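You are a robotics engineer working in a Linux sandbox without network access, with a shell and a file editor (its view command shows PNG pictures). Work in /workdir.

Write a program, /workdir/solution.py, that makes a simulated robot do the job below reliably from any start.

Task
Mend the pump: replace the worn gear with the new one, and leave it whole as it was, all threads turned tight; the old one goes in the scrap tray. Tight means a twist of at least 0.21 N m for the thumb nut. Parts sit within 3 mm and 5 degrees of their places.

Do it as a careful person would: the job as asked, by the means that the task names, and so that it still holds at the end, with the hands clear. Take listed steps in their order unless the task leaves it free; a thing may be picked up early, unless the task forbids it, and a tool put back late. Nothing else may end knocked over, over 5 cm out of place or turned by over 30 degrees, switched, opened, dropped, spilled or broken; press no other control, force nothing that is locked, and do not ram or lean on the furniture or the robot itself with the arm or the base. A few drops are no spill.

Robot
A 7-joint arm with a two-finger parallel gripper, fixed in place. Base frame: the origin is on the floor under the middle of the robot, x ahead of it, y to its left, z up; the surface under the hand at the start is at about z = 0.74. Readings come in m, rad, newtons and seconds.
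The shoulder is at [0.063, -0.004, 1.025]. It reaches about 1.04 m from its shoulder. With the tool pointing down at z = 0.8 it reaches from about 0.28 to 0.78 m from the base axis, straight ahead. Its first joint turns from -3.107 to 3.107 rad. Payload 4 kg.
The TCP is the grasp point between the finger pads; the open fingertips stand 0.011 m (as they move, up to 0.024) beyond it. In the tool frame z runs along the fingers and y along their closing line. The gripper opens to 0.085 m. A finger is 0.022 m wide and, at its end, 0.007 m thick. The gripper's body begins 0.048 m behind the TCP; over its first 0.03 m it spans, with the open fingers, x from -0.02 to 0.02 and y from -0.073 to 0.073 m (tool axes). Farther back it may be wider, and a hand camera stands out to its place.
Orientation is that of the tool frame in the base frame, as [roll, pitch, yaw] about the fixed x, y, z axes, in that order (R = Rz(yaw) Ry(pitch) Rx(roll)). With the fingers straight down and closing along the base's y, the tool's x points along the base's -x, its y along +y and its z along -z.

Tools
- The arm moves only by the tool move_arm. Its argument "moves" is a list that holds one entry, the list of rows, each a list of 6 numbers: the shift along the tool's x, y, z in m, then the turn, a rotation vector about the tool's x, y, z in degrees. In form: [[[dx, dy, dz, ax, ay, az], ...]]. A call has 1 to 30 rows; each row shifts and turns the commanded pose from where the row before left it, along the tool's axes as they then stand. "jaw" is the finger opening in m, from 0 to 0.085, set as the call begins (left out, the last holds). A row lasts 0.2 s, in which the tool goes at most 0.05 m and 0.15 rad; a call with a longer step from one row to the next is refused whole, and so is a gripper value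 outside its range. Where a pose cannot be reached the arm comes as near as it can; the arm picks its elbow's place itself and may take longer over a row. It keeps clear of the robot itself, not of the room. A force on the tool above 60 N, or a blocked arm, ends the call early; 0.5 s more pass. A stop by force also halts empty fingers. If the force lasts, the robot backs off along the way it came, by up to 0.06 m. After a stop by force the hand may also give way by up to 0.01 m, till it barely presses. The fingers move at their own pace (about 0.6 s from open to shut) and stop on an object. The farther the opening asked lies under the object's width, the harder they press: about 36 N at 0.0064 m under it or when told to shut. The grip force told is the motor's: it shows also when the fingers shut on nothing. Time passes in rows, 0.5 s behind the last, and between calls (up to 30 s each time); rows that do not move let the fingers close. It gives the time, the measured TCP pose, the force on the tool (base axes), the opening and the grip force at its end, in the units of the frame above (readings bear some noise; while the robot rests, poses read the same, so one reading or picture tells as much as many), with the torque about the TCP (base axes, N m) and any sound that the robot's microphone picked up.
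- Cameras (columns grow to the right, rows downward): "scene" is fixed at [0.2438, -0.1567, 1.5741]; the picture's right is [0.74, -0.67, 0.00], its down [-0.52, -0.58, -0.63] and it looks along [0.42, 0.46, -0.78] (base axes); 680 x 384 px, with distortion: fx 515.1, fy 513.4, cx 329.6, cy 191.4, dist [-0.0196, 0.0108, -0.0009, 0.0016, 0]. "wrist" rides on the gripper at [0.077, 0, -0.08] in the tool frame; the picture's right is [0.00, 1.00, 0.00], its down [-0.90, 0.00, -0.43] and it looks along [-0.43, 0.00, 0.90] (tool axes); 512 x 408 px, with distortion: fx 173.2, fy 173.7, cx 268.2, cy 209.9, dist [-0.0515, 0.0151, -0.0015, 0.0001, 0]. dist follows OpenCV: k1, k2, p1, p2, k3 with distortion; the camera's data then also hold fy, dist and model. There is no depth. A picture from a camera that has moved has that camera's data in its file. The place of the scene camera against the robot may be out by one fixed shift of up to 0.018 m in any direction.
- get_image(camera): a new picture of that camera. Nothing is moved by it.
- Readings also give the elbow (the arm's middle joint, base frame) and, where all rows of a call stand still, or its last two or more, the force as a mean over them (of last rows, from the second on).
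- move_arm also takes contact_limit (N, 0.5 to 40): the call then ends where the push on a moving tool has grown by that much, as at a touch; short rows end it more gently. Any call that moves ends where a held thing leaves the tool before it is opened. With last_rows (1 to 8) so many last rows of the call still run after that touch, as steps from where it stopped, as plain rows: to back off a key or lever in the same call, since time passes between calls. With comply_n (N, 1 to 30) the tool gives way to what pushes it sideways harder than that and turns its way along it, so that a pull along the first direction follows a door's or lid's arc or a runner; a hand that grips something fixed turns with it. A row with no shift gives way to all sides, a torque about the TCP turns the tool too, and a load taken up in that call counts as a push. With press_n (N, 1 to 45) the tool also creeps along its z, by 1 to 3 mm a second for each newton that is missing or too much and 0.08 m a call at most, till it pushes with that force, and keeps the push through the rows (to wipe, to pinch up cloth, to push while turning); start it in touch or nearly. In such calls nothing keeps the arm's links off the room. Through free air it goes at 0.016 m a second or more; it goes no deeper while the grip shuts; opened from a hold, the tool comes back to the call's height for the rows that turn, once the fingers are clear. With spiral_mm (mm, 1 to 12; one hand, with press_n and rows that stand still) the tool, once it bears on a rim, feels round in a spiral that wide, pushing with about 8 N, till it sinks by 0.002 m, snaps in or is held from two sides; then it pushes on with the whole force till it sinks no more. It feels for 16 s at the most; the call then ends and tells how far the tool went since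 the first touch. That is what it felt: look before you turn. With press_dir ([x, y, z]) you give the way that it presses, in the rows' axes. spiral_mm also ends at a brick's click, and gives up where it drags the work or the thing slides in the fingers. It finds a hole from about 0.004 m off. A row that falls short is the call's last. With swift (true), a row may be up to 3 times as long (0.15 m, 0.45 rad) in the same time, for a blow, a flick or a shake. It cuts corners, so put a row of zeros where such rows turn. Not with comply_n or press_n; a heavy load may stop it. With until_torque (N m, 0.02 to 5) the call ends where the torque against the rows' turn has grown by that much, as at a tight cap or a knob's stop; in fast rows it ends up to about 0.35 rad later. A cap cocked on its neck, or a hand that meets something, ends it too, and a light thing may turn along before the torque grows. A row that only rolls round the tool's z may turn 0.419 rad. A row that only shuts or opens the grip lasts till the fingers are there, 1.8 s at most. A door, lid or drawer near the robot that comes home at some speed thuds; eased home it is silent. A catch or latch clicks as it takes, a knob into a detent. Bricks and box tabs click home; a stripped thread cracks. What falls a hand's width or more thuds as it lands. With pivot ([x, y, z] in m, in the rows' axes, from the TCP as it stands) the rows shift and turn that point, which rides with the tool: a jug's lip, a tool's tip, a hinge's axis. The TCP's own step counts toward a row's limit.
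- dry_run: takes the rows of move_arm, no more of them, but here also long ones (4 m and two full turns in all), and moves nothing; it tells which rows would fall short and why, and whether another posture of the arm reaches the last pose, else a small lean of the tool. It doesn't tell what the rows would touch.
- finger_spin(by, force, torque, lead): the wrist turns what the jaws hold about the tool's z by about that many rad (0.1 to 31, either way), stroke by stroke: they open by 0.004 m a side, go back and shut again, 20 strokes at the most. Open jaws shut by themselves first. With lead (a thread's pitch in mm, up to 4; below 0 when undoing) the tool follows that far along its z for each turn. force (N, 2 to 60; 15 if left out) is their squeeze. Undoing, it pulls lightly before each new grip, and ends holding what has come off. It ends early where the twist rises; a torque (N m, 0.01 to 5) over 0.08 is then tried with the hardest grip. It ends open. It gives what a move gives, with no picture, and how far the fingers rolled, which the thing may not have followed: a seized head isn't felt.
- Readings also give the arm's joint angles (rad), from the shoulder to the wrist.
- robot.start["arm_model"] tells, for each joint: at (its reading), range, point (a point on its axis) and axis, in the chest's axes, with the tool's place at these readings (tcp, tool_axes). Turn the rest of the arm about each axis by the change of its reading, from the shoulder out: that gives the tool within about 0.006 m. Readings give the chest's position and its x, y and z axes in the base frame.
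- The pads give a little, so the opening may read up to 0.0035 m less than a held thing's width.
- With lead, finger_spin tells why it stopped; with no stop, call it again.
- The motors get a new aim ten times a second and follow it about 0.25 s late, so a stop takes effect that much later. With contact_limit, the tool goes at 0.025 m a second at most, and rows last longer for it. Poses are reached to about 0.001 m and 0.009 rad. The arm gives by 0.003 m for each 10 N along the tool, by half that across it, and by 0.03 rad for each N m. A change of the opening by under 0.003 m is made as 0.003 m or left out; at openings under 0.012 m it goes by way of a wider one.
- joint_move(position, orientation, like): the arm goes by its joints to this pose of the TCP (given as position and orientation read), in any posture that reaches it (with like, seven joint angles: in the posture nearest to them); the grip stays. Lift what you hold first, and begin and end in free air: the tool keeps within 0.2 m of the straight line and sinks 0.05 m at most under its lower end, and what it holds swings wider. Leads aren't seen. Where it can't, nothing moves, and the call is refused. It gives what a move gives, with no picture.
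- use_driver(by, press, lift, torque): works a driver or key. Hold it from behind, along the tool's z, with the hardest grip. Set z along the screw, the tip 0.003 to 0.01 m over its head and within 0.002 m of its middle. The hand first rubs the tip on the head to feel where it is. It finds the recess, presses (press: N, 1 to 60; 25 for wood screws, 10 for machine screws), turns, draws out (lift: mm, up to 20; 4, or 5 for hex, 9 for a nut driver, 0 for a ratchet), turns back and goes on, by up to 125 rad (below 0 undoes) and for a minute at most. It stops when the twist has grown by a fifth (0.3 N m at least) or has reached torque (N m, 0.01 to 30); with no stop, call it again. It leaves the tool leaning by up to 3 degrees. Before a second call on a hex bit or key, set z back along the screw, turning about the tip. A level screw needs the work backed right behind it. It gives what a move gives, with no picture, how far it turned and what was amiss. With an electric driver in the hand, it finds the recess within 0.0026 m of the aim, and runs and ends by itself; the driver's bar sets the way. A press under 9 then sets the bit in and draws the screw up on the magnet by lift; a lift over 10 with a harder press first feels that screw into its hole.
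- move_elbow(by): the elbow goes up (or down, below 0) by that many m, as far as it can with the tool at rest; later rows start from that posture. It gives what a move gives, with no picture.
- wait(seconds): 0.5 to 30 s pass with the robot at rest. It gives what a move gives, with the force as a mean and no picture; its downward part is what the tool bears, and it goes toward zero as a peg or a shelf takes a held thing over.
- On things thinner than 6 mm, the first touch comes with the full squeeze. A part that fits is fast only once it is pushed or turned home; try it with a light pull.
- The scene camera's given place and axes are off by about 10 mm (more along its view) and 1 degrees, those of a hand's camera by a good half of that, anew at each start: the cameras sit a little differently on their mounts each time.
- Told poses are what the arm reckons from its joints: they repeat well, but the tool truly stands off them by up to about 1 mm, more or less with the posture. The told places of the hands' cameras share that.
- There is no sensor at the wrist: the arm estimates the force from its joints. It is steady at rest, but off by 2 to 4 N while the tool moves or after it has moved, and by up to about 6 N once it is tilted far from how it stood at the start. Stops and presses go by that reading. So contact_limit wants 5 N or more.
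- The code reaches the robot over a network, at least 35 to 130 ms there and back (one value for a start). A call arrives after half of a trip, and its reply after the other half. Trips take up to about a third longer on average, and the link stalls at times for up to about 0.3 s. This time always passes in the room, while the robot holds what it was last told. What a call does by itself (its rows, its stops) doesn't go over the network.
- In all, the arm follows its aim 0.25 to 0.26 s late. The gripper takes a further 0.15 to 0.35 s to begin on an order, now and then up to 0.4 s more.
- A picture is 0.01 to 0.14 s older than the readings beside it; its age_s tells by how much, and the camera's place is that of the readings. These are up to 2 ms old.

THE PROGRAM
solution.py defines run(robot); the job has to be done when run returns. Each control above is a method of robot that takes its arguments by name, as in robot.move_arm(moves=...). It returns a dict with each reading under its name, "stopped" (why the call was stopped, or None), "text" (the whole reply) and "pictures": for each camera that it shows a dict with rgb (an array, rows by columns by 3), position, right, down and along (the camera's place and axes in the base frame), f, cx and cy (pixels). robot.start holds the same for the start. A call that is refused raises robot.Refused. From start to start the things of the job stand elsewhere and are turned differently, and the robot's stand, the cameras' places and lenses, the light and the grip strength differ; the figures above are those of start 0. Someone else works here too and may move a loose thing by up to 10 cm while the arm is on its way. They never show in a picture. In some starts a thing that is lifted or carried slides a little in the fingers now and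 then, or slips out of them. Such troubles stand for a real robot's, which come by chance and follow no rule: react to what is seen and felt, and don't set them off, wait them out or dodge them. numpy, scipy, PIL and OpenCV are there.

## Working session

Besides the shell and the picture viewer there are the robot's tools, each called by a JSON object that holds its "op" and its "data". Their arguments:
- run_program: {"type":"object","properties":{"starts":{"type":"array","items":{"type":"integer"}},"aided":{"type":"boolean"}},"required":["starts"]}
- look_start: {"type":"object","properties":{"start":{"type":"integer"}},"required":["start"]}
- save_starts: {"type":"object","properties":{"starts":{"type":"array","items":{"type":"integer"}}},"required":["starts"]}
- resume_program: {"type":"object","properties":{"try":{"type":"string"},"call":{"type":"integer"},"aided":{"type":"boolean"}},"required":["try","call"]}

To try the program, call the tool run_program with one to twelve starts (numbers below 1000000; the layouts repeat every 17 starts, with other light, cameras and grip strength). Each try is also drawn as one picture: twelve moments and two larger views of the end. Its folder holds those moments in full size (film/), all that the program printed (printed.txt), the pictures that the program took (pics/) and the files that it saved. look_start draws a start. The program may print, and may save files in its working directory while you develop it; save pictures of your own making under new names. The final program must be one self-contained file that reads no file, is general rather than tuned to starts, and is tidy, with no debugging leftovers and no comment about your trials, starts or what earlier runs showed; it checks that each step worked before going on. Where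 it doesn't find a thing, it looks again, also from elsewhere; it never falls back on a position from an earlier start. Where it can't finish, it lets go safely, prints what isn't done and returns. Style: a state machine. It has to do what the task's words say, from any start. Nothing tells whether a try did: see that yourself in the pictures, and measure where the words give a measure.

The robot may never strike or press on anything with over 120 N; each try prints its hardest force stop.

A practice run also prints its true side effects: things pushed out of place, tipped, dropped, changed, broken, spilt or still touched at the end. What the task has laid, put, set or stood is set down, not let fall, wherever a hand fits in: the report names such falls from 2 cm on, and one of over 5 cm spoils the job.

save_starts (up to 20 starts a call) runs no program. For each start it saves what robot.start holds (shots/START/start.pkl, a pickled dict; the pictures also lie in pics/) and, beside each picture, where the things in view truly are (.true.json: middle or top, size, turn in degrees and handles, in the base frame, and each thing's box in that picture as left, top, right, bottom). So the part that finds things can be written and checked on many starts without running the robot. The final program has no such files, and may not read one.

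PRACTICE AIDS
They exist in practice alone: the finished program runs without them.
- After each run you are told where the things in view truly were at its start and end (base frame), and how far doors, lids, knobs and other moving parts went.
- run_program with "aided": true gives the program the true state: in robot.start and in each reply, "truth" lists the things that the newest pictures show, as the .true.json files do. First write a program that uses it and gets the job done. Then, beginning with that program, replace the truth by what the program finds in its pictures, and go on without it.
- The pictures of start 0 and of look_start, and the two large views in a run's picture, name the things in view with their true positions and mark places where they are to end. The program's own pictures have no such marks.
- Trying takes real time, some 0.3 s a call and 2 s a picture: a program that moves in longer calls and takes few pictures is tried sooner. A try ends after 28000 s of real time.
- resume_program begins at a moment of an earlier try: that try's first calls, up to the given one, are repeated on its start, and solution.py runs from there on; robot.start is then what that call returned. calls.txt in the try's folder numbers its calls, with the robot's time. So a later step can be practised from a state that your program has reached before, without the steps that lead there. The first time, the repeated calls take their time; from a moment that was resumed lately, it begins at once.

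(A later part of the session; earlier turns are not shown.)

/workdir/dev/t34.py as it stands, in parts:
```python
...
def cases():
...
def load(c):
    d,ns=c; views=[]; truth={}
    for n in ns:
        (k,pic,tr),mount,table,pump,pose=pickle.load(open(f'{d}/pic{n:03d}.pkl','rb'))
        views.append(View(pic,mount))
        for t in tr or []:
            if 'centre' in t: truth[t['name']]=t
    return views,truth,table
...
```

```bash
cd /workdir/dev; cat g_job.py
```

```text
from g_skills import *
# ---------------------------------------------------------------- the job

STROKE = 5.0  # of the wrist, in rad
TWISTS = (0.43, 0.39, 0.35, 0.31)  # N m, all well over what counts as tight; the lower ones are for pads that slide
JAMMED = 0.45  # N m, on a nut that should run free
PATIENCE = 8  # setbacks that one step may have


class State(Enum):
    FIND_PUMP = auto()
    SURVEY = auto()
    REMOVE_NUTS = auto()
    REMOVE_COVER = auto()
    FIND_WORN_GEAR = auto()
    SCRAP_WORN_GEAR = auto()
    FIT_NEW_GEAR = auto()
    FIT_COVER = auto()
    FIT_NUTS = auto()
    TIGHTEN_NUTS = auto()
    CHECK = auto()
    DONE = auto()


class Repair(Worker):
    """The state machine. Each state has a method of its name that does one step, checks it and gives the next state.

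    After a setback the hand gets clear and the state is entered again; it takes up the work as it then finds it."""

    def __init__(self, robot):
        super().__init__(robot)
        self.cover = self.tray = self.new = self.worn = self.kept = None
        self.nuts = []
        self.pending = []  # the nuts that the present state has yet to deal with
        self.setbacks = Counter()  # of each state
        self.mishaps = Setback, robot.Refused, ValueError  # the last for pictures that give nothing to reckon with

    # -- finding everything

    def find_pump(self):
        """Find the blue cover with the scene camera, then from the hand; else swing the arm aside and look again."""
        arm, bench = self.arm, self.bench
        arm.elbow_up()
        floors = [bench.table + COVER_SEAT]
        for bearing in (0.9, -0.9, 0):
            scene = View(self.robot.get_image(camera="scene")["pictures"]["scene"])
            found = search([scene], COVER, arm.shoulder, 0.85, floors)
            if found and found[0][0] > 0.4:
                rough = found[0][1][:3, 3]
                pose = arm.rolled(np.r_[rough[:2], bench.table + 0.24], 1.5)
                arm.move(arm.within_reach(shifted(pose, -0.05 * direction(pose[3]))), jaw=OPEN)
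                found = search([self.look()], COVER, rough, 0.15, floors)
                if found and found[0][0] > 0.25:
                    bench.place_pump(found[0][1])
                    return State.SURVEY
            arm.move(arm.rolled(arm.shoulder + 0.4 * direction(bearing) + 0.05 * UP, 0))
        raise Setback("the pump isn't to be seen")

    def tour(self, stops):
        """Views from stops given as along, across and height from the pump, and roll."""
        arm, bench, views = self.arm, self.bench, []
        for *position, roll in stops:
            pose = np.r_[bench.on_pump(*position), yaw_of(bench.pump) + np.pi / 2 + roll, 0, 0]
            arm.move(arm.unwound(arm.within_reach(pose)), jaw=OPEN)
            views.append(self.look())
        return views

    def calibrate(self, views):
        """Fit the pump's place and the camera's mount together."""
        bench = self.bench
        bodies = [([COVER.corners + COVER_SEAT * UP], "blue"), (PLATE, "thing"),
                  ([piece + [side * STUD, 0, NUT_SEAT] for piece in NUT.pieces for side in (-1, 1)], "dark")]

        def place_of(x):
            self.mount[:] = x[3:]
            return frame([*x[:2], bench.table], x[2])

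        start = np.r_[bench.pump[:2, 3], yaw_of(bench.pump), self.mount]
        spread = [0.02, 0.02, 0.1, *[0.01] * 6]
        place = place_of(fit(views, bodies, place_of, start, spread, (24, 18, 12, 8, 5, 3, 2, 2)))
        if likeness(views, bodies[:1], place) < 0.4:
            self.mount[:] = 0
            raise Setback("the pictures of the pump don't agree")
        bench.pump = place

    def survey(self):
        """Look at the pump from all sides and feel its height, find the tray and the new gear, and map the table."""
        bench = self.bench
        around = [(0.03 * np.sin(roll), -0.03 * np.cos(roll), 0.145, roll) for roll in (2.3, 0.8, -0.8, -2.3)]
        over = [(u, v, 0.21, 0) for u, v in ((-0.2, -0.04), (-0.12, -0.2), (0.12, -0.2), (0.2, -0.04), (0, -0.04))]
        farther = [(u, v, 0.3, 0) for u, v in ((0.35, -0.15), (0, -0.25), (-0.35, -0.15), (0, -0.1))]
        views = self.tour(around[:2] + over + around[2:])
        self.calibrate(views)
        bench.table += self.touch(bench.on_pump(height=NUT_SEAT))
        self.calibrate(views)
        self.cover = Part(COVER, seat=bench.seat(0, COVER_SEAT))
        self.nuts = [Part(NUT, seat=bench.seat(side * STUD, NUT_SEAT)) for side in (-1, 1)]
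        self.tray, self.new = Part(TRAY, bench.pump), Part(NEW_GEAR, bench.pump)
        bench.parts = [self.cover, *self.nuts]
        for part in (self.tray, self.new):
            if not self.identify(part, views, bench.on_pump(), 0.42, anywhere=False):
                views += self.tour(farther)
                if not self.identify(part, views, bench.on_pump(), 0.6, anywhere=False):
                    raise Setback(f"{part} isn't to be seen")
            bench.parts.append(part)
        bench.chart(views)
        self.pending = list(self.nuts)
        return State.REMOVE_NUTS

    # -- working a nut on its stud

    def on_stud(self, nut):
        """Whether a nut is on its stud, where it may also have fallen."""
        if nut.askew and not nut.seated:
            self.locate(nut)
            if nut.near_seat(0.004):
                nut.place = nut.seat
        return nut.seated

    def nut_rise(self, nut):
        rise = self.rise_of(nut)
        if not -0.003 < rise < 0.01:
            nut.place, nut.askew = nut.seat.copy(), False
            raise Setback("the thumb nut isn't on its stud")
        return rise

    def nut_pose(self, nut, rise, roll):
        """Pose that grips a nut which is so far up its stud."""
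        return self.arm.rolled(apply(nut.seat, (rise + NUT_GRIP.low + fingertip(NUT_GRIP.width)) * UP), roll)

    def grip_nut(self, pose):
        """Grip a nut on its stud: anew after rolling back, or else coming from above."""
        arm = self.arm
        if np.linalg.norm(pose[:3] - arm.measured()[:3]) < 0.008:
            arm.jaw(NUT_GRIP.opening)
            arm.move(shifted(arm.aim, (pose[2] - arm.aim[2]) * UP))
            arm.move(shifted(arm.aim, roll=pose[3] - arm.aim[3]))
            arm.steady(pose)
        else:
            self.travel(shifted(pose, 0.03 * UP), NUT_GRIP.opening)
            arm.steady(shifted(pose, 0.03 * UP))
            if arm.feel_to(pose, 8) > 0.004:
                raise Setback("the fingers met something on the way to the thumb nut")
        if not arm.close_on(NUT_GRIP):
            raise Setback("the fingers missed the thumb nut")

    def leave_nut(self):
        self.arm.jaw(NUT_GRIP.opening)
        self.arm.move(shifted(self.arm.aim, 0.035 * UP))

    def stroke(self, angle, **options):
        """Turn the gripped nut along its thread; above 0 undoes. Tells what stopped it."""
        return self.arm.move(shifted(self.arm.aim, angle * LEAD * UP, angle), bound=True, **options)

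    def comes_off(self):
        """Whether the gripped nut follows a light pull."""
        before = self.arm.height
        self.arm.move(shifted(self.arm.aim, 0.005 * UP), bound=True)
        return self.arm.height - before > 0.0012

    def bears(self, twist):
        """Turn the gripped nut on; tells whether it took about that twist, even if the pads then slid."""
        stop = self.arm.call(self.robot.finger_spin, by=12, lead=2000 * np.pi * LEAD, torque=twist, force=30)
        slid_at = re.search(r"at about ([\d.]+) N m", stop)
        return float(slid_at[1]) > 0.85 * twist if slid_at else "torque asked for" in stop

    def unscrew(self, nut):
        rise = self.nut_rise(nut)
        for _ in range(14):
            self.grip_nut(self.nut_pose(nut, rise, -STROKE / 2))
            stop = self.stroke(STROKE)
            if stop:
                raise Setback(f"the thumb nut doesn't turn ({stop})")
            rise = min(rise + STROKE * LEAD, 0.008)
            if self.comes_off():
                return self.lift(nut, frame((NUT_GRIP.low + fingertip(NUT_GRIP.width)) * UP, 0, np.pi), NUT_GRIP)
        raise Setback("the thumb nut doesn't come off")

    def start_thread(self, nut):
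        self.fetch(nut)
        place = nut.seat @ frame(yaw=self.nut_pose(nut, 0, STROKE / 2)[3] - self.home_pose(nut.seat)[3])
        self.present(place)
        if self.insert(shifted(self.home_pose(place), THREAD * UP), 6) > SAG:
            raise Setback("the thumb nut doesn't find its stud")
        self.stroke(-STROKE, press_n=5)
        if self.comes_off():
            raise Setback("the thumb nut doesn't take the thread")
        self.release(nut.seat)

    def run_down(self, nut):
        """Screw a nut to within a short turn of the cover; one that doesn't get there is taken off again."""
        rise = self.nut_rise(nut)
        for _ in range(4):
            while rise > 5 * LEAD:
                self.grip_nut(self.nut_pose(nut, rise, STROKE / 2))
                angle = min(STROKE, rise / LEAD - 4)
                rise -= angle * LEAD
                if self.stroke(-angle, until_torque=JAMMED):
                    break
            self.leave_nut()
            rise = self.nut_rise(nut)
            if rise < 0.002:
                return
        self.unscrew(nut)
        raise Setback("the thumb nut doesn't run down its thread")

    # -- taking the pump apart

    def remove_nuts(self):
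        nut = self.pending[0]
        if self.on_stud(nut):
            self.unscrew(nut)
        self.put_aside(nut, self.bench.on_pump((-0.13, 0.13)[self.nuts.index(nut)], -0.12))
        self.pending.remove(nut)
        return State.REMOVE_NUTS if self.pending else State.REMOVE_COVER

    def remove_cover(self):
        self.put_aside(self.cover, self.bench.on_pump(0, -0.14))
        return State.FIND_WORN_GEAR

    def teeth(self, seat, views, colour):
        """What the views show of a colour at even steps round the ring of teeth of a gear in its seat."""
        face = (GEAR_FACE - GEAR_SEAT) * UP
        ring = [[face + radius * direction(a) for a in turns(120)] for radius in (0.0145, 0.0155, 0.0165)]
        return np.nanmean(from_above(views, colour, apply(seat, ring)), (0, 1))

    def find_worn_gear(self):
        bench = self.bench
        views = self.look_down(bench.on_pump(), [0 * UP], 0.13)
        seats = [bench.seat(side * BORE, GEAR_SEAT) for side in (-1, 1)]
        rust = [self.teeth(seat, views, "brown").mean() for seat in seats]
        if not abs(rust[1] - rust[0]) > 0.08:
            raise Setback("it isn't clear which gear is worn")
        self.kept, self.worn = Part(NEW_GEAR, seat=seats[np.argmin(rust)]), Part(WORN_GEAR, seat=seats[np.argmax(rust)])
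        self.new.seat = self.worn.seat
        bench.parts += [self.kept, self.worn]
        return State.SCRAP_WORN_GEAR

    def scrapped(self):
        """Whether the worn gear shows inside the tray's rim."""
        views = self.locate(self.tray)
        x, y = np.meshgrid(np.arange(-0.06, 0.06, CELL), np.arange(-0.04, 0.04, CELL))
        floor = apply(self.tray.place, np.dstack([x, y, np.full_like(x, TRAY_FLOOR)]))
        brown = (from_above(views, "brown", floor + 0.018 * UP) > 0.7).mean(0) > 0.5
        if brown.sum() * CELL ** 2 < 0.0003:
            return False
        self.worn.place = frame(floor[brown].mean(0))
        return True

    def lay_in_tray(self):
        bench, tray = self.bench, self.tray
        for _ in range(4):
            ways = [(cost + 3 * tilt + 5 * abs(along), pose, place)
                    for tilt in (0, 0.25, 0.53, 1.57, 2.08) for along in (0, -0.02, 0.02) for cost, pose, place
                    in bench.releases(self.worn, apply(tray.place, [along, 0, 0]), bench.table + TRAY_FLOOR, tilt)]
            if not ways:
                raise Setback("the hand doesn't fit in at the scrap tray")
            _, pose, place = min(ways, key=lambda way: way[0])
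            self.travel(shifted(pose, 0.04 * UP))
            expected = cKDTree(apply(tray.place, TRAY.corners))
            if not self.identify(tray, [self.look()], tray.middle, 0.13):
                self.locate(tray)
            if expected.query(apply(tray.place, TRAY.corners))[0].max() < 0.006:
                return self.lower(pose, place)
        raise Setback("the scrap tray isn't where it was seen")

    def scrap_worn_gear(self):
        """A gear that has only fallen into the tray is taken up again and set down, as long as there are tries left."""
        worn, tries_left = self.worn, self.setbacks[State.SCRAP_WORN_GEAR] < PATIENCE
        if worn.seated or not self.scrapped() or worn.askew and tries_left:
            self.pick(worn)
            self.lay_in_tray()
            if not self.scrapped():
                raise Setback("the worn gear doesn't stay in the tray")
        if worn.askew:
            print("The worn gear stays in the tray as it fell.")
        return State.CHECK if self.new.seated else State.FIT_NEW_GEAR

    # -- putting it together

    def fit_new_gear(self):
        arm, bench, gear = self.arm, self.bench, self.new
        views = self.look_down(self.kept.seat[:3, 3], [0 * UP], 0.13)
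        mesh = TOOTH / 2 - np.angle(self.teeth(self.kept.seat, views, "light") @ np.exp(10j * turns(120))) / 10
        self.fetch(gear)

        def awkwardness(place):
            return bench.trouble(shifted(self.home_pose(place), 0.003 * UP), gear.grip.opening, obstacles)

        obstacles = bench.obstacles()
        place = min((gear.seat @ frame(yaw=mesh + a) for a in turns(10)), key=awkwardness)
        self.present(place)
        self.check_hold()
        for turn in (0, TOOTH / 3, -TOOTH / 3):
            self.present(place @ frame(yaw=turn))
            if self.insert(self.home_pose(place), 8) < 0.006:
                return self.confirm(gear, 0.003, State.FIT_COVER)
            arm.draw_up(0.03)
        raise Setback("the new gear doesn't go in")

    def fit_cover(self):
        self.fetch(self.cover)
        for _ in range(3):
            self.present(self.cover.seat)
            if self.insert(self.home_pose(self.cover.seat), 10) < SAG:
                self.pending = list(self.nuts)
                return self.confirm(self.cover, 0.002, State.FIT_NUTS)
            self.arm.draw_up(0.03)
        raise Setback("the cover doesn't go on")

    def confirm(self, part, slack, state):
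        """Let go of a fitted part and feel that it is down in its seat; then the given state follows."""
        self.release(part.seat.copy())
        if abs(self.rise_of(part)) > slack:
            raise Setback(f"{part} isn't seated")
        part.place = part.seat
        return state

    def fit_nuts(self):
        nut = self.pending[0]
        if not self.on_stud(nut):
            self.start_thread(nut)
        self.run_down(nut)
        self.pending.remove(nut)
        if self.pending:
            return State.FIT_NUTS
        self.pending = self.nuts[::-1]
        return State.TIGHTEN_NUTS

    def tighten_nuts(self):
        """A nut is tight when it bears the twist twice in a row and is down on the cover."""
        nut = self.pending[0]
        self.grip_nut(self.nut_pose(nut, 0.001, 0.5))
        if not any(self.bears(twist) and self.bears(twist) for twist in TWISTS):
            raise Setback("the thumb nut doesn't get tight")
        self.leave_nut()
        if abs(self.rise_of(nut)) > 0.002:
            raise Setback("the thumb nut is tight but not down on the cover")
        self.pending.remove(nut)
        return State.TIGHTEN_NUTS if self.pending else State.CHECK

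    def check(self):
        """The worn gear must still be in the tray; the hand ends high over the table."""
        if not self.scrapped():
            return State.SCRAP_WORN_GEAR
        self.travel(self.arm.rolled(self.bench.on_pump(0, -0.15, 0.25), 0))
        return State.DONE

    # -- running it

    def get_clear(self):
        """After a setback: draw back upward, and set down whatever the hand holds."""
        arm = self.arm
        for _ in range(4):
            try:
                if not arm.load:
                    arm.jaw(min(arm.reading["grip_width"] + 0.012, OPEN))
                arm.draw_up(max(self.bench.table + 0.14 - arm.aim[2], 0))
                return self.park(self.bench.on_pump(0, -0.15)) if arm.load else None
            except self.mishaps as setback:
                print(f"While getting clear: {setback}")
        if arm.load:
            arm.feel_to(np.r_[arm.aim[:2], self.bench.table, arm.aim[3:]])
            self.release(tool_of(arm.aim) @ arm.load.hold)

    def run(self):
        state = State.FIND_PUMP
        while state is not State.DONE:
            try:
                state = getattr(self, state.name.lower())()
            except self.mishaps as setback:
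                print(f"{state.name}: {setback}")
                self.get_clear()
                self.setbacks[state] += 1
                if self.setbacks[state] > PATIENCE:
                    print("Not done:", ", ".join(s.name for s in State if state.value <= s.value < State.DONE.value))
                    return
        print("The pump is mended and the worn gear lies in the scrap tray.")


def run(robot):
    Repair(robot).run()
```

```bash
cd /workdir/dev; cat g_skills.py
```

```text
from g_bench import *
# ---------------------------------------------------------------- skills

SURE = 0.52  # likeness from which a part on the table counts as seen
FAINT = 0.38  # the same for a part on or against something, where its outline shows less
OPEN = 0.085
TOPPLE = 0.75  # tilt at which the cover, held by its faces, is let go so that it comes to lie flat


class Worker:
    """Looking, picking, setting down and fitting."""

    def __init__(self, robot):
        self.robot = robot
        self.arm = Arm(robot)
        self.bench = Bench(self.arm)
        self.mount = np.zeros(6)  # how the hand camera sits off its told place: shift and turn

    def travel(self, goal, opening=OPEN):
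        """Go through free air; a held part stays in the fingers, else they take the opening."""
        arm = self.arm
        if arm.load:
            stop = arm.move(*self.bench.route(goal, arm.load.grip.width))
        else:
            stop = arm.move(*self.bench.route(goal, opening), jaw=opening)
        if stop:
            raise Setback(f"the arm didn't get there ({stop})")

    def look(self):
        return View(self.robot.get_image(camera="wrist")["pictures"]["wrist"], self.mount)

    def look_down(self, point, offsets, rise=0.16):
        """Views of a point from above, one from each offset as far as the hand can get there."""
        arm, bench, views = self.arm, self.bench, []
        obstacles, height = bench.obstacles(), max(bench.table + rise, 2 * point[2] - bench.table + 0.05)
        for offset in offsets:
            ways = []
            for share, heading in itertools.product((1, 0.5, 0), arm.aim[3] + turns(12)):
                position = point + share * offset - 0.045 * direction(heading)
                pose = arm.unwound(arm.within_reach(np.r_[position[:2], height, heading, 0, 0]))
                ways.append((bench.trouble(pose, OPEN, obstacles) - 2 * share, pose))
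            cost, pose = min(ways, key=lambda way: way[0])
            if cost < np.inf:
                self.travel(pose)
                views.append(self.look())
        return views

    def look_around(self, point):
        return self.look_down(point, [0.08 * direction(yaw_of(self.bench.pump) + a - np.pi / 2) for a in turns(3)])

    def touch(self, point, above=0.025):
        """How far over a point the shut fingers feel a surface."""
        arm = self.arm
        pose = arm.unwound(np.r_[point + fingertip(0) * UP, arm.aim[3], 0, 0])
        if abs(arm.posture(pose)[2]) > 2.6:
            pose = arm.rolled(pose[:3], 0)
        self.travel(shifted(pose, above * UP), 0.001)
        arm.feel_to(shifted(pose, -0.012 * UP), 6)
        rise = arm.height - pose[2]
        arm.move(shifted(pose, above * UP))
        return rise

    def rise_of(self, part, above=0.025):
        """How far a part stands over its seat, by touch."""
        return self.touch(apply(part.seat, part.kind.height * UP), above)

    def identify(self, part, views, centre, radius, anywhere=True):
        """Take the best match for a part in the views, on the table or else anywhere; gives its score, 0 for none."""
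        bench, kind = self.bench, part.kind
        others, solids = cKDTree(bench.others[:, :2]), cKDTree(bench.solids(part))

        def vacant(point):
            return kind is TRAY or min(others.query(point[:2])[0], solids.query(point)[0]) > 0.005

        def credit(place):
            return 0.03 * (place[2, 2] > 0.9) + (0.1 * hole_shows(views, place) if kind is NUT else 0)

        def ranked(found, least, askew):
            found = [(score - 0.12 * part.failures(place), place) for score, place in found]
            return [(score + credit(place) - 0.07 * askew, place, askew) for score, place in found
                    if score > least and vacant(kind.middle(place)) and bench.possible(part, place)]

        matches = ranked(search(views, kind, centre, radius, [bench.table], vacant), SURE, False) if views else []
        if anywhere and len(views) > 1 and not any(match[0] > CLEAR for match in matches):
            floors = bench.table + np.arange(0, 0.095, 0.01)
            found = [loosen(views, kind, part.place), *search(views, kind, centre, radius, floors, vacant)]
            matches += ranked(found, FAINT, True)
        if not matches:
            return 0
        score, place, askew = max(matches, key=lambda match: match[0])
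        part.place = oriented(views, place, part.place) if kind is COVER else place
        part.askew |= askew
        return score

    def feel_for(self, part, highest):
        """Whether the fingers feel a part in its seat, or up to so far over it."""
        rise = self.rise_of(part, 0.045)
        place = frame(rise * UP) @ part.seat
        felt = -0.0025 < rise < highest and not part.failures(place)
        if felt:
            part.place, part.askew = place, True
        return felt

    def locate(self, part):
        """Find a part near its last known place, else anywhere in reach; gives the views that show it."""
        bench = self.bench
        stations = [bench.on_pump(u, v) for u in (0, -0.22, 0.22, -0.42, 0.42) for v in (0, -0.2)]
        stations = [point for point in stations if 0.3 < np.linalg.norm((point - self.arm.shoulder)[:2]) < 0.8]
        last = np.r_[part.middle[:2], bench.table] if part.kind.lowest(part.place) > bench.table + 0.01 else part.middle
        over_seat = part.near_seat(0.05)
        for point in [last, *sorted(stations, key=lambda station: np.linalg.norm(station - last))]:
            views = self.look_around(point)
            score = self.identify(part, views, point, 0.2)
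            if point is last and over_seat and score < SURE and self.feel_for(part, 0.0025 if score else 0.03):
                return []
            if score:
                if np.linalg.norm((part.middle - point)[:2]) < 0.05:
                    return views
                views = self.look_around(part.middle)
                if self.identify(part, views, part.middle, 0.05):
                    return views
        raise Setback(f"{part} isn't to be seen")

    def nudge(self, part):
        """Push a part that lies too cramped for a grasp a little aside, another way each time."""
        ways, tries = self.bench.nudges(part), part.failures(part.place)
        part.askew = True
        part.tried.append(part.place)
        if ways:
            start, end = ways[tries % len(ways)]
            self.travel(backed(start, APPROACH), 0.001)
            if self.arm.feel_to(start) < 0.004:
                self.arm.feel_to(end, 10)

    def approach(self, part):
        """Bring the open fingers before the best grasp on a part, and give its pose and grip."""
        _, pose, grip = self.bench.best_grasp(part, part.place)
        if pose is None:
            self.nudge(part)
            raise Setback(f"the hand doesn't fit in at {part}")
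        hover = backed(pose, APPROACH)
        if np.abs(hover - self.arm.aim).max() > 0.02 or abs(self.arm.reading["grip_width"] - grip.opening) > 0.003:
            self.travel(hover, grip.opening)
        self.arm.steady(hover)
        return pose, grip

    def still_there(self, part, views):
        """From the approach: check and sharpen what the views showed of a part."""
        near = self.look()
        return (self.identify(part, [*views, near], part.middle, 0.02)
                and likeness([near], part.kind.bodies, part.place) > 0.2)

    def pick(self, part):
        """Take a part from wherever it is by now, unless the hand holds it already."""
        arm = self.arm
        if arm.load is part:
            return
        for _ in range(3):
            views = [] if part.seated else self.locate(part)
            self.approach(part)
            if not views or self.still_there(part, views):
                break
        else:
            raise Setback(f"{part} isn't where it was seen")
        pose, grip = self.approach(part)
        if arm.feel_to(pose, 8) > 0.004 or not arm.close_on(grip):
            part.tried.append(part.place)
            raise Setback(f"the fingers didn't get hold of {part}")
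        hold = np.linalg.inv(tool_of(arm.measured())) @ part.place
        if grip.low:  # the pads centre the part and turn it square to them
            along = hold[:3, 0 if part.kind is COVER else 2]
            centre = apply(hold, (grip.low + BITE) * UP)
            hold = frame(centre * [0, -1, 0]) @ turned(np.cross(along, along * [1, 0, 1]), centre) @ hold
        self.lift(part, hold, grip)

    def lift(self, part, hold, grip):
        """Raise a gripped part gently off the table, or till it is clear of the pump."""
        arm, lowest = self.arm, part.kind.lowest(part.place) - self.bench.table
        part.hold, part.grip, part.tried, arm.load = hold, grip, [], part
        arm.draw_up(0.03 if lowest < 0.008 else max(STUD_TOP + 0.01 - lowest, 0.015))

    def release(self, place):
        """Open, note where the part now is, and back away from it."""
        arm = self.arm
        part, arm.load = arm.load, None
        part.place, part.askew = place, False
        arm.jaw(part.grip.opening)
        arm.move(backed(arm.aim, APPROACH))

    def lower(self, pose, place):
        """From above a pose: set the held part down till it bears, and let go."""
        if self.arm.feel_to(shifted(pose, -0.012 * UP)) > 0.013 + SAG:
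            self.bench.shun(place[:3, 3])
            raise Setback(f"{self.arm.load} met something on the way down")
        self.release(place)

    def park(self, near):
        """Set the held part on a free place: upright, or failing that so that the next grasp can turn it further."""
        bench, part = self.bench, self.arm.load
        spot = bench.free_spot(near, 0.1 if part.kind is COVER or part.hold[2, 2] > -0.9 else 0.06)
        for tilt in (0, np.pi / 2, np.pi) if part.grip.low or part.kind is not COVER else [TOPPLE]:
            ways = sorted(bench.releases(part, spot, bench.table, tilt), key=lambda way: way[0])
            if tilt:
                ways = [(cost + bench.best_grasp(part, place)[0], pose, place) for cost, pose, place in ways[:16]]
            elif part.kind is COVER:
                ways = [(cost - place[:3, 0] @ part.seat[:3, 0], pose, place) for cost, pose, place in ways]
            if ways:
                _, pose, place = min(ways, key=lambda way: way[0])
                self.travel(shifted(pose, 0.025 * UP))
                return self.lower(pose, place)
        bench.shun(spot)
        raise Setback(f"there is no way to set {part} down")

    def put_aside(self, part, near):
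        """Bring a part to stand upright on a free place, over as many grasps as that takes."""
        for _ in range(5):
            self.pick(part)
            self.park(near)
            if part.place[2, 2] > 0.99:
                return
        raise Setback(f"{part} doesn't stand up")

    def fetch(self, part):
        """Get a part into the hand along its axis, standing it up in the open first if it takes that."""
        for _ in range(4):
            self.pick(part)
            if part.grip.width == part.kind.grips[0].width and part.hold[2, 2] < -0.997 and not part.askew:
                return
            self.put_aside(part, self.bench.on_pump(0, -0.15))
        raise Setback(f"{part} can't be held upright")

    def check_hold(self):
        """See how the held gear is turned, and whether it has slid between the pads."""
        part, view = self.arm.load, self.look()
        tool, bite = tool_of(self.arm.measured()), (fingertip(part.grip.width) - BITE) * UP

        def slid(x):
            return frame((x[0], 0, x[1])) @ turned((0, x[2], 0), bite) @ part.hold @ frame(yaw=x[3])

        def shows(x):
            return likeness([view], part.kind.bodies, tool @ slid(x))

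        fits = [fit([view], part.kind.bodies, lambda x: tool @ slid(x), [0, sag, 0, spin], [0.001, 0.001, 0.01, 0.1],
                    (8, 5, 3, 2, 2)) for sag in (0, 0.4 * SAG, 0.8 * SAG) for spin in (0, -TOOTH / 3, TOOTH / 3)]
        best = max(fits, key=shows)
        if shows(best) > max(FAINT, shows(np.zeros(4)) + 0.08):
            part.hold = slid(best)

    def home_pose(self, place):
        """The pose in which the held part is at a place."""
        return self.arm.unwound(pose_of(place @ np.linalg.inv(self.arm.load.hold)))

    def present(self, place):
        """Hold the part over a place on the pump, clear of the studs."""
        pose = shifted(self.home_pose(place), (self.bench.table + STUD_TOP + SAG + 0.003 - place[2, 3]) * UP)
        if np.abs(pose - self.arm.aim).max() > 0.02:
            self.travel(pose)
        self.arm.steady(pose)

    def insert(self, pose, force):
        """Lower the held part toward a pose, feeling round for the way in if it hangs; tells how far it stays over."""
        arm = self.arm
        arm.feel_to(shifted(arm.aim, (pose[2] - 0.004 - arm.aim[2]) * UP))
        if arm.height - pose[2] > 0.003:
            arm.move(arm.aim, arm.aim, arm.aim, bound=True, press_n=force, spiral_mm=4)
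        return arm.height - pose[2]
```

```bash
cd /workdir/dev; cat g_geometry.py g_vision.py g_arm.py; cat t34.py; cat m_tray.py
```

```text
"""Mend the gear pump: open it, swap the worn gear for the new one, close it and tighten the nuts."""
import itertools
import re
from collections import Counter, namedtuple
from enum import Enum, auto

import cv2
import numpy as np
from scipy import ndimage
from scipy.spatial import ConvexHull, cKDTree
from scipy.spatial.transform import Rotation

# ---------------------------------------------------------------- geometry

UP = np.array([0.0, 0.0, 1.0])


def wrap(angle, period=2 * np.pi):
    return (angle + period / 2) % period - period / 2


def direction(angle):
    return np.array([np.cos(angle), np.sin(angle), 0.0])


def frame(position=(0, 0, 0), yaw=0.0, tilt=0.0, spin=0.0):
    """4 x 4 placement: its z leans by tilt toward the direction yaw, and it is turned by spin about that z."""
    matrix = np.eye(4)
    matrix[:3, :3] = Rotation.from_euler("ZYZ", [yaw, tilt, spin]).as_matrix()
    matrix[:3, 3] = position
    return matrix


def turned(vector, pivot):
    """4 x 4 turn by a rotation vector about a point."""
    matrix = np.eye(4)
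    matrix[:3, :3] = cv2.Rodrigues(np.array(vector, float))[0]
    matrix[:3, 3] = pivot - matrix[:3, :3] @ pivot
    return matrix


def apply(matrix, points):
    return np.asarray(points) @ matrix[:3, :3].T + matrix[:3, 3]


def turns(count, period=2 * np.pi):
    return np.arange(count) * period / count


def yaw_of(matrix):
    return np.arctan2(matrix[1, 0], matrix[0, 0])


def prism(outline, low, high):
    return np.array([[x, y, z] for z in (low, high) for x, y in outline])


def circle(radius, count=20):
    return [radius * direction(a)[:2] for a in turns(count)]


def rectangle(length, width, corner=0.0):
    return [np.array([sx * (length / 2 - corner), sy * (width / 2 - corner)]) + corner * direction(a)[:2]
            for k, (sx, sy) in enumerate([(1, 1), (-1, 1), (-1, -1), (1, -1)])
            for a in np.linspace(k, k + 1, 5 if corner else 1) * np.pi / 2]


def filled(pieces):
    """Points that fill a body of convex pieces."""
    points = list(pieces)
    for piece in pieces:
        axes = [np.linspace(a, b, int((b - a) / 0.004) + 2) for a, b in zip(piece.min(0), piece.max(0))]
        grid = np.stack(np.meshgrid(*axes), -1).reshape(-1, 3)
        faces = ConvexHull(piece).equations
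        points.append(grid[(grid @ faces[:, :3].T + faces[:, 3]).max(1) < 1e-6])
    return np.concatenate(points)
from g_geometry import *
# ---------------------------------------------------------------- pictures


def ramp(value, zero, one):
    return np.clip((value - zero) / (one - zero), 0, 1)


def sample(image, pixels):
    """Values of a picture at pixels (rows x columns x 2); NaN outside it."""
    if not pixels.size:
        return np.zeros(pixels.shape[:2])
    pixels = pixels.astype(np.float32)
    return cv2.remap(image, pixels[..., 0], pixels[..., 1], cv2.INTER_LINEAR, borderValue=np.nan)


class View:
    """One picture: its camera, and for each colour a map (0 to 1) of where it shows, judged against the green mat."""

    def __init__(self, picture, mount=None):
        self.origin = np.array(picture["position"], float)
        self.axes = np.array([picture["right"], picture["down"], picture["along"]], float)
        self.focal = np.array([picture["f"], picture.get("fy", picture["f"])])
        self.centre = np.array([picture["cx"], picture["cy"]])
        self.dist = picture.get("dist", np.zeros(5))
        self.mount = np.zeros(6) if mount is None else mount
        rgb = cv2.GaussianBlur(picture["rgb"].astype(np.float32), (0, 0), 0.7)
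        if mount is not None:  # below the fingertips the hand camera sees mostly the hand
            rgb = rgb[:int(self.centre[1] + 0.19 * self.focal[1])]
        log = np.log(rgb + 8)
        red, blue = log[..., 0] - log[..., 1], log[..., 2] - log[..., 1]
        mat = (red + blue < -0.14) & (abs(red - blue) < 0.35)
        mat |= mat.sum() < 100
        red, blue = red - np.median(red[mat]), blue - np.median(blue[mat])
        light = (rgb.mean(-1) + 1) / np.median(rgb[mat].mean(-1) + 1)
        tint, neutral = np.hypot(red, blue), ramp(abs(red - blue), 0.55, 0.25)
        grey = ramp(red + blue, 0.03, 0.21) * neutral
        green = rgb[..., 1] - (rgb[..., 0] + rgb[..., 2]) / 2
        bare = (tint < 0.07).astype(np.float32)
        total, weight = (cv2.GaussianBlur(layer, (0, 0), 12) + 1e-6 for layer in (green * bare, bare))
        self.maps = {
            "nut": ramp(green * weight / total, 0.9, 0.1) * neutral * ramp(light, 1.3, 0.7),  # against the mat near by
            "thing": ramp(tint, 0.04, 0.14),
            "grey": grey,
            "pale": grey * ramp(light, 0.35, 0.5),
            "dark": grey * ramp(light, 0.95, 0.65),
            "blue": ramp(blue - red, 0.15, 0.6),
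            "yellow": ramp(-blue, 0.05, 0.4),
            "brown": ramp(red, 0.22, 0.4) * ramp(red, 0.85, 0.65) * ramp(red + 0.6 * blue, 0.08, 0.32),
            "light": light,
        }

    def project(self, points):
        local = ((points - self.origin) @ self.axes.T - self.mount[:3]) @ cv2.Rodrigues(self.mount[3:])[0]
        x, y = np.moveaxis(np.clip(local[..., :2] / np.maximum(local[..., 2:], 1e-3), -2.5, 2.5), -1, 0)
        k1, k2, p1, p2, k3 = self.dist
        r2 = x * x + y * y
        radial = 1 + r2 * (k1 + r2 * (k2 + r2 * k3))
        u = x * radial + 2 * p1 * x * y + p2 * (r2 + 2 * x * x)
        v = y * radial + 2 * p2 * x * y + p1 * (r2 + 2 * y * y)
        return np.stack([u, v], -1) * self.focal + self.centre

    def outline(self, pieces, place):
        """Points (in its own frame) along the outline of a body of convex pieces, with their outward normals."""
        points, ahead, hulls = [], [], []
        for piece in pieces:
            pixels = self.project(apply(place, piece))
            ring = cv2.convexHull(pixels.astype(np.float32), returnPoints=False).ravel()
            after = np.roll(ring, -1)
            sides = pixels[after] - pixels[ring]
            ends = np.r_[0, np.cumsum(np.linalg.norm(sides, axis=1) + 1e-9)]
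            at = np.interp(np.arange(0.5, ends[-1], max(1.5, ends[-1] / 150)), ends, np.arange(len(ends)))
            side = at.astype(int)
            edge = piece[after[side]] - piece[ring[side]]
            points.append(piece[ring[side]] + (at - side)[:, None] * edge)
            ahead.append(points[-1] + 0.01 * edge)
            hulls.append((pixels[ring], sides[:, ::-1] * [1, -1]))
        owner = np.repeat(np.arange(len(pieces)), [len(p) for p in points])
        points = np.concatenate(points)
        pixels = self.project(apply(place, points))
        normals = (self.project(apply(place, np.concatenate(ahead))) - pixels)[:, ::-1] * [1, -1]
        normals /= np.linalg.norm(normals, axis=1, keepdims=True) + 1e-12
        free = np.ones(len(points), bool)
        for index, (corners, outward) in enumerate(hulls):
            beyond = (pixels + 0.7 * normals) @ outward.T - (corners * outward).sum(1)
            free &= (beyond.max(1) > 0) | (owner == index)
        return points[free], normals[free]

    def edges(self, pieces, colour, place, reach):
        """For each outline point in view: the nearest strong edge of the colour within reach (pixels) of it."""
        points, normals = self.outline(pieces, place)
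        pixels = self.project(apply(place, points))
        steps = np.arange(-reach - 1.5, reach + 1.6, 0.5)
        values = sample(self.maps[colour], pixels[:, None] + steps[:, None] * normals[:, None])
        seen = ~np.isnan(values).any(1)
        drop = values[seen, :-6] - values[seen, 6:]
        slope = values[seen, 2:-4] - values[seen, 4:-2]
        best = (drop + slope - 0.2 * abs(steps[3:-3]) / reach).argmax(1)
        near = np.maximum(slope, 0) ** 2 * (abs(np.arange(slope.shape[1]) - best[:, None]) <= 2) + 1e-9
        offset = near @ steps[3:-3] / near.sum(1)
        strength = np.maximum(drop[np.arange(len(best)), best], 0)
        return points[seen], normals[seen], pixels[seen] + offset[:, None] * normals[seen], strength

    def contrast(self, pieces, colour, place):
        """For each outline point: how much more of the colour lies inside than outside; NaN where out of view."""
        points, normals = self.outline(pieces, place)
        pixels = self.project(apply(place, points))
        inside, outside = sample(self.maps[colour], np.array([pixels - 1.3 * normals, pixels + 1.3 * normals]))
        return inside - outside


def fit(views, bodies, place_of, start, spread, reaches):
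    """Adjust the figures of place_of till the bodies (pieces, colour) lie on their edges in the views."""
    count = len(start)
    start, spread = np.r_[start, np.zeros(len(bodies))], np.r_[spread, np.full(len(bodies), 0.1)]
    figures = start.copy()  # the last ones tell how far each colour bleeds over its edge, in pixels
    for reach in reaches:
        place = place_of(figures[:count])
        edges = [(view, count + k, *view.edges(*body, place, reach)) for view in views for k, body in enumerate(bodies)]

        def misfit(values):
            place = place_of(values[:count])
            return np.concatenate([((view.project(apply(place, points)) - goals) * normals).sum(1) + values[bleed]
                                   for view, bleed, points, normals, goals, _ in edges])

        miss = misfit(figures)
        slopes = np.transpose([misfit(figures + step) - miss for step in np.diag(spread) * 0.01]) / 0.01
        strength = np.concatenate([edge[-1] for edge in edges]) ** 2
        step = np.zeros(len(figures))
        for _ in range(4):
            weighted = slopes.T * strength / (1 + ((miss + slopes @ step) / (0.25 * reach)) ** 2)
            pull = weighted @ miss + (figures - start) / spread
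            step = -np.linalg.solve(weighted @ slopes + np.eye(len(step)), pull)
        figures += step * spread
    return figures[:count]


def likeness(views, bodies, place):
    """From 0 to 1: how clearly the outline of the bodies shows at that place."""
    contrast = np.concatenate([view.contrast(*body, place) for view in views for body in bodies])
    seen = contrast[~np.isnan(contrast)]
    return (seen + np.clip(seen / 0.35, -1, 1)).sum() / 2 / max(len(seen), 0.6 * len(contrast) / len(views), 1)
from g_parts import *
# ---------------------------------------------------------------- the arm
# A pose is [x, y, z, heading, lean about x, lean about y]. The heading is that of the tool's x, the camera's side.


class Setback(Exception):
    """A step did not work out."""


def tool_of(pose):
    tool = frame(pose[:3], pose[3] + np.pi, np.pi)
    tool[:3, :3] = Rotation.from_rotvec([pose[4], pose[5], 0]).as_matrix() @ tool[:3, :3]
    return tool


def pose_of(tool):
    side = np.cross(tool[:3, 2], UP)
    size = np.linalg.norm(side)
    lean = side / max(size, 1e-9) * np.arctan2(size, -tool[2, 2])
    x = Rotation.from_rotvec(-lean).apply(tool[:3, 0])
    return np.r_[tool[:3, 3], np.arctan2(x[1], x[0]), lean[:2]]


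def shifted(pose, shift=0.0, roll=0.0):
    return pose + np.r_[shift * np.ones(3), roll, 0, 0]


def backed(pose, distance):
    return shifted(pose, -distance * tool_of(pose)[:3, 2])


def fingertip(opening):
    """How far the fingertips stand beyond the TCP."""
    return np.sqrt(0.0567 ** 2 - (opening / 2 - 0.0055) ** 2) - 0.032


def hand_spheres(opening):
    """The hand as rows of x, y, z and radius in the tool's frame."""
    tip, pad = fingertip(opening), opening / 2
    finger = [[x, pad + 0.0035, tip - back, 0.0038] for x in (-0.008, 0, 0.008) for back in (0.003, 0.01, 0.018)]
    finger += [[0, pad + 0.008, tip - 0.034, 0.013], [0, pad + 0.014, tip - 0.055, 0.018],
               [0, 0.043 + 0.24 * pad, -0.062, 0.021], [0.065, 0.03, -0.157, 0.026]]
    body = [[0, 0, -0.085, 0.04], [0.084, 0, -0.094, 0.026], [-0.048, 0, -0.112, 0.027]]
    body += [[0, 0, -z, 0.052] for z in (0.125, 0.17, 0.215, 0.26, 0.31)]
    return np.array([*finger, *np.multiply(finger, [1, -1, 1, 1]), *body])


class Arm:
    """Moves to poses in the base frame and keeps track of the commanded one."""

    def __init__(self, robot):
        self.robot, self.reading = robot, robot.start
        model = robot.start["arm_model"]
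        joints = np.array(model["point"])
        self.shoulder = np.array(robot.start["chest position"]) + [*joints[0, :2], joints[1, 2]]
        self.upper, self.fore, self.hand = np.linalg.norm(np.diff([*joints[1:6:2], model["tcp"]], axis=0), axis=1)
        self.span = self.upper + self.fore - 0.013
        self.aim = self.measured()
        self.load = None  # the part in the fingers

    def posture(self, pose):
        """With the elbow up: the wrist's distance from the shoulder, its bend and its roll."""
        x, _, z = tool_of(pose)[:3, :3].T
        out = pose[:3] - self.hand * z - self.shoulder
        reach = np.linalg.norm(out)
        over = UP - out * out[2] / reach ** 2
        angle = np.arccos(np.clip((self.fore ** 2 + reach ** 2 - self.upper ** 2) / (2 * self.fore * reach), -1, 1))
        forearm = np.cos(angle) * out / reach - np.sin(angle) * over / np.linalg.norm(over)
        return reach, np.arccos(forearm @ z), np.arctan2(np.cross(x, forearm) @ z, forearm @ x)

    def unwound(self, pose):
        """The same pose with the heading at which the wrist's roll is within its range."""
        pose = np.array(pose, float)
        roll = self.posture(pose)[2]
        pose[3] = wrap(pose[3] - roll) + roll
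        return pose

    def rolled(self, position, roll):
        """Pose that points straight down with the wrist at that roll."""
        out = position - self.shoulder
        return np.r_[position, np.arctan2(out[1], out[0]) + roll, 0, 0]

    def reaches(self, pose):
        reach, bend, roll = self.posture(pose)
        return 0.3 < reach <= self.span and 0.45 < bend < 1.92 and abs(roll) < 2.9

    def within_reach(self, pose):
        """The pose, leaning back as far as it takes to reach it."""
        pose = np.array(pose, float)
        back = np.cross(UP, self.shoulder - pose[:3])[:2]
        for _ in range(60):
            if self.posture(pose)[0] > self.span:
                pose[4:] += 0.01 * back / np.linalg.norm(back)
        return pose

    def measured(self):
        tool = frame(self.reading["position"])
        tool[:3, :3] = Rotation.from_euler("xyz", self.reading["orientation"]).as_matrix()
        pose = self.unwound(pose_of(tool))
        pose[3] += 2 * np.pi * round((self.reading["joint angles"][6] - self.posture(pose)[2]) / (2 * np.pi))
        return pose

    @property
    def height(self):
        return self.reading["position"][2]

    def call(self, control, **arguments):
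        """Run one of the robot's own routines; it leaves the commanded pose at the measured one."""
        self.reading = control(**arguments)
        self.aim = self.measured()
        return self.reading["stopped"] or ""

    def move(self, *poses, step=0.045, bound=False, **options):
        """Go through the poses; bound says that the hand holds on to something fixed. Tells what stopped it."""
        path = [self.aim]
        for pose in poses:
            change = pose - path[-1]
            turn = (abs(change[3]) + np.linalg.norm(change[4:])) / 0.14
            if not change[[0, 1, 4, 5]].any() and abs(change[2]) < 0.003:
                turn = abs(change[3]) / 0.41
            count = int(np.ceil(max(np.linalg.norm(change[:3]) / step, turn, 1)))
            path += list(np.linspace(path[-1], pose, count + 1)[1:])
        rows = [np.linalg.inv(tool_of(a)) @ tool_of(b) for a, b in zip(path, path[1:])]
        rows = [np.r_[row[:3, 3], Rotation.from_matrix(row[:3, :3]).as_rotvec(degrees=True)].round(7).tolist()
                for row in rows]
        for first in range(0, len(rows), 30):
            self.reading = self.robot.move_arm(moves=[rows[first:first + 30]], **options)
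            self.aim = path[min(first + 30, len(rows))]
            miss = self.measured() - self.aim
            astray = np.linalg.norm(miss[:3]) > 0.008 or np.linalg.norm(miss[3:]) > 0.06
            if astray or self.reading["stopped"] or "press_n" in options:
                self.aim = self.aim + miss
                break
            if not bound:
                self.aim = self.aim + 0.6 * miss
        self.check_grip()
        return self.reading["stopped"] or ("fell short" if astray else "")

    def check_grip(self):
        part, width = self.load, self.reading["grip_width"]
        if part and width < 0.006:
            self.lose("slipped out of the fingers")
        if part and width < part.grip.width - 0.006:
            part.grip = part.grip._replace(width=width)
            raise Setback(f"{part} has shifted in the fingers")

    def lose(self, how):
        """Give up the held part; it has to be looked for about where the hand is."""
        part, self.load = self.load, None
        part.place, part.askew = tool_of(self.aim) @ part.hold, True
        raise Setback(f"{part} {how}")

    def jaw(self, opening):
        self.move(self.aim, bound=True, jaw=opening)

    def close_on(self, grip):
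        """Shut the fingers; tells whether they stop at the grip's width."""
        self.jaw(0)
        return -0.004 < self.reading["grip_width"] - grip.width < 0.003

    def steady(self, pose):
        """Take up what is left of the way to a nearby pose."""
        for _ in range(2):
            miss = self.measured() - pose
            if np.linalg.norm(miss[:3]) > 0.0007 or np.linalg.norm(miss[3:]) > 0.008:
                self.move(pose)

    def feel_to(self, pose, force=7):
        """Go gently to the pose or to a touch on the way; tells how far from the pose it ends."""
        self.move(pose, step=0.005, bound=True, contact_limit=force)
        return np.linalg.norm(self.reading["position"] - pose[:3])

    def draw_up(self, rise):
        """Rise gently; a held part that doesn't come along is left where it is."""
        short = self.feel_to(self.within_reach(shifted(self.aim, rise * UP)), 15)
        if self.load and short > 0.005 and "force" in (self.reading["stopped"] or ""):
            self.lose("is stuck")

    def elbow_up(self):
        """Leave a posture with the shoulder turned over, in which the first joint soon runs out."""
        if self.reading["joint angles"][1] < 0:
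            pose = self.rolled(self.aim[:3] + 0.02 * UP, 1.5)
            self.call(self.robot.joint_move, position=pose[:3].tolist(),
                      orientation=Rotation.from_matrix(tool_of(pose)[:3, :3]).as_euler("xyz").tolist(),
                      like=[float(pose[3] - 1.5), 0.3, 0, 1.45, 0, 1.4, 1.5])
import sys,re,glob,pickle,os
sys.path.insert(0,'/workdir/dev')
from g_job import *
from multiprocessing import Pool
import warnings; warnings.simplefilter('ignore')
def cases():
    for f in sorted(glob.glob('/workdir/runs/0[234]*/log.txt')):
        d=os.path.dirname(f); imgs=[]; fresh=False
        for l in open(f):
            m=re.match(r'\s+\[(\d+)\] image',l)
            if m: imgs.append(int(m[1])); fresh=True
            m=re.match(r'\s+search worn gear (3) ',l)
            if m and fresh:
                fresh=False; yield d,imgs[-int(m[1]):]
def load(c):
    d,ns=c; views=[]; truth={}
    for n in ns:
        (k,pic,tr),mount,table,pump,pose=pickle.load(open(f'{d}/pic{n:03d}.pkl','rb'))
        views.append(View(pic,mount))
        for t in tr or []:
            if 'centre' in t: truth[t['name']]=t
    return views,truth,table
KINDS={'disc':WORN_GEAR,
 'shaft':Kind("worn gear", [(WORN_WHEEL, "brown"), (SHAFT[1:], "grey")], GEAR_RESTS, GEAR_GRIPS, WORN_WHEEL + SHAFT),
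 'end':Kind("worn gear", [(WORN_WHEEL, "brown"), ([prism(circle(0.006, 12), 0.036, 0.05)], "grey")], GEAR_RESTS, GEAR_GRIPS, WORN_WHEEL + SHAFT)}
def work(c):
    try: views,truth,table=load(c)
    except Exception as e: return None
    t=truth.get('worn gear'); tray=truth.get('scrap tray')
    if not t: return None
    ctr=np.array(t['centre']); mid=np.mean([v.origin for v in views],0)
    if np.linalg.norm((ctr-mid)[:2])>0.12: return None
    inside=bool(tray) and np.linalg.norm((ctr-tray['centre'])[:2])<0.058 and ctr[2]<0.78
    out={}
    for name,kind in KINDS.items():
        fl=table+TRAY_FLOOR*inside
        a=search(views,kind,ctr+[0.004,0.003,0],0.04,[fl])
        b=search(views,kind,ctr+[0.004,0.003,0],0.04,table+np.arange(0,0.095,0.01))
        f=lambda r:[(round(float(s),2),round(float(np.linalg.norm((kind.middle(p)-ctr)))*1000,1),int(np.degrees(np.arccos(np.clip(p[2,2],-1,1))))) for s,p in r]
        out[name]=(f(a),f(b))
    return c[0].split('/')[-1],c[1][0],t['tilt'],round(ctr[2],3),inside,out
if __name__=='__main__':
    cs=list(cases()); print(len(cs))
    with Pool(4) as p: R=[r for r in p.map(work,cs,1) if r]
    pickle.dump(R,open('gearcases.pkl','wb'))
import random
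def drive(job, step):
    job.setbacks.clear()
    for k in range(PATIENCE + 1):
        try:
            step(); log('## OK after', k); return
        except job.mishaps as e:
            print(e); job.get_clear(); job.setbacks[State.SCRAP_WORN_GEAR] += 1
    log('## FAILED'); raise RuntimeError('gave up')
def MODE(job):
    rng = random.Random(int(job.robot.start['pictures']['scene']['rgb'].astype(int).sum()))
    for step in (job.find_pump, job.survey, job.remove_nuts, job.remove_nuts, job.remove_cover, job.find_worn_gear): drive(job, step)
    bench, arm = job.bench, job.arm
    def drop():
        job.pick(job.worn)
        p = apply(job.tray.place, [rng.uniform(-0.04, 0.04), rng.uniform(-0.02, 0.02), rng.uniform(0.1, 0.125)])
        pose = arm.unwound(arm.within_reach(np.r_[p, arm.aim[3], rng.uniform(-0.15, 0.15), rng.uniform(-0.15, 0.15)]))
        job.travel(pose)
        part, arm.load = arm.load, None
        part.place, part.askew = tool_of(arm.aim) @ part.hold, True
        arm.jaw(0.06)
        log('## DROPPED')
    for k in range(4):
        drive(job, drop); drive(job, job.scrap_worn_gear); print('round', k, 'done')
    job.travel(arm.rolled(bench.on_pump(0, -0.15, 0.25), 0))
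```

```bash
cd /workdir/dev; python3 - <<'E'
s=open('t34.py').read()
s=s.replace("""    cs=list(cases()); print(len(cs))
    with Pool(4) as p: R=[r for r in p.map(work,cs,1) if r]
    pickle.dump(R,open('gearcases.pkl','wb'))""","""    cs=list(cases()); print(len(cs))
    cs=[c for c in cs if '/045' in c[0]][::3]+[c for c in cs if '/045' not in c[0]][::6]
    print(len(cs),flush=True); R=[]
    with Pool(2) as p:
        for r in p.imap_unordered(work,cs,1):
            if r:
                R.append(r); pickle.dump(R,open('gearcases.pkl','wb'))
    print('done')""")
open('t34.py','w').write(s)
E
export OMP_NUM_THREADS=1 OPENBLAS_NUM_THREADS=1; timeout 560 python3 t34.py; python3 - <<'E'
import pickle
R=pickle.load(open('/workdir/dev/gearcases.pkl','rb')); print(len(R))
E
```

```text
373
76
done
36
```

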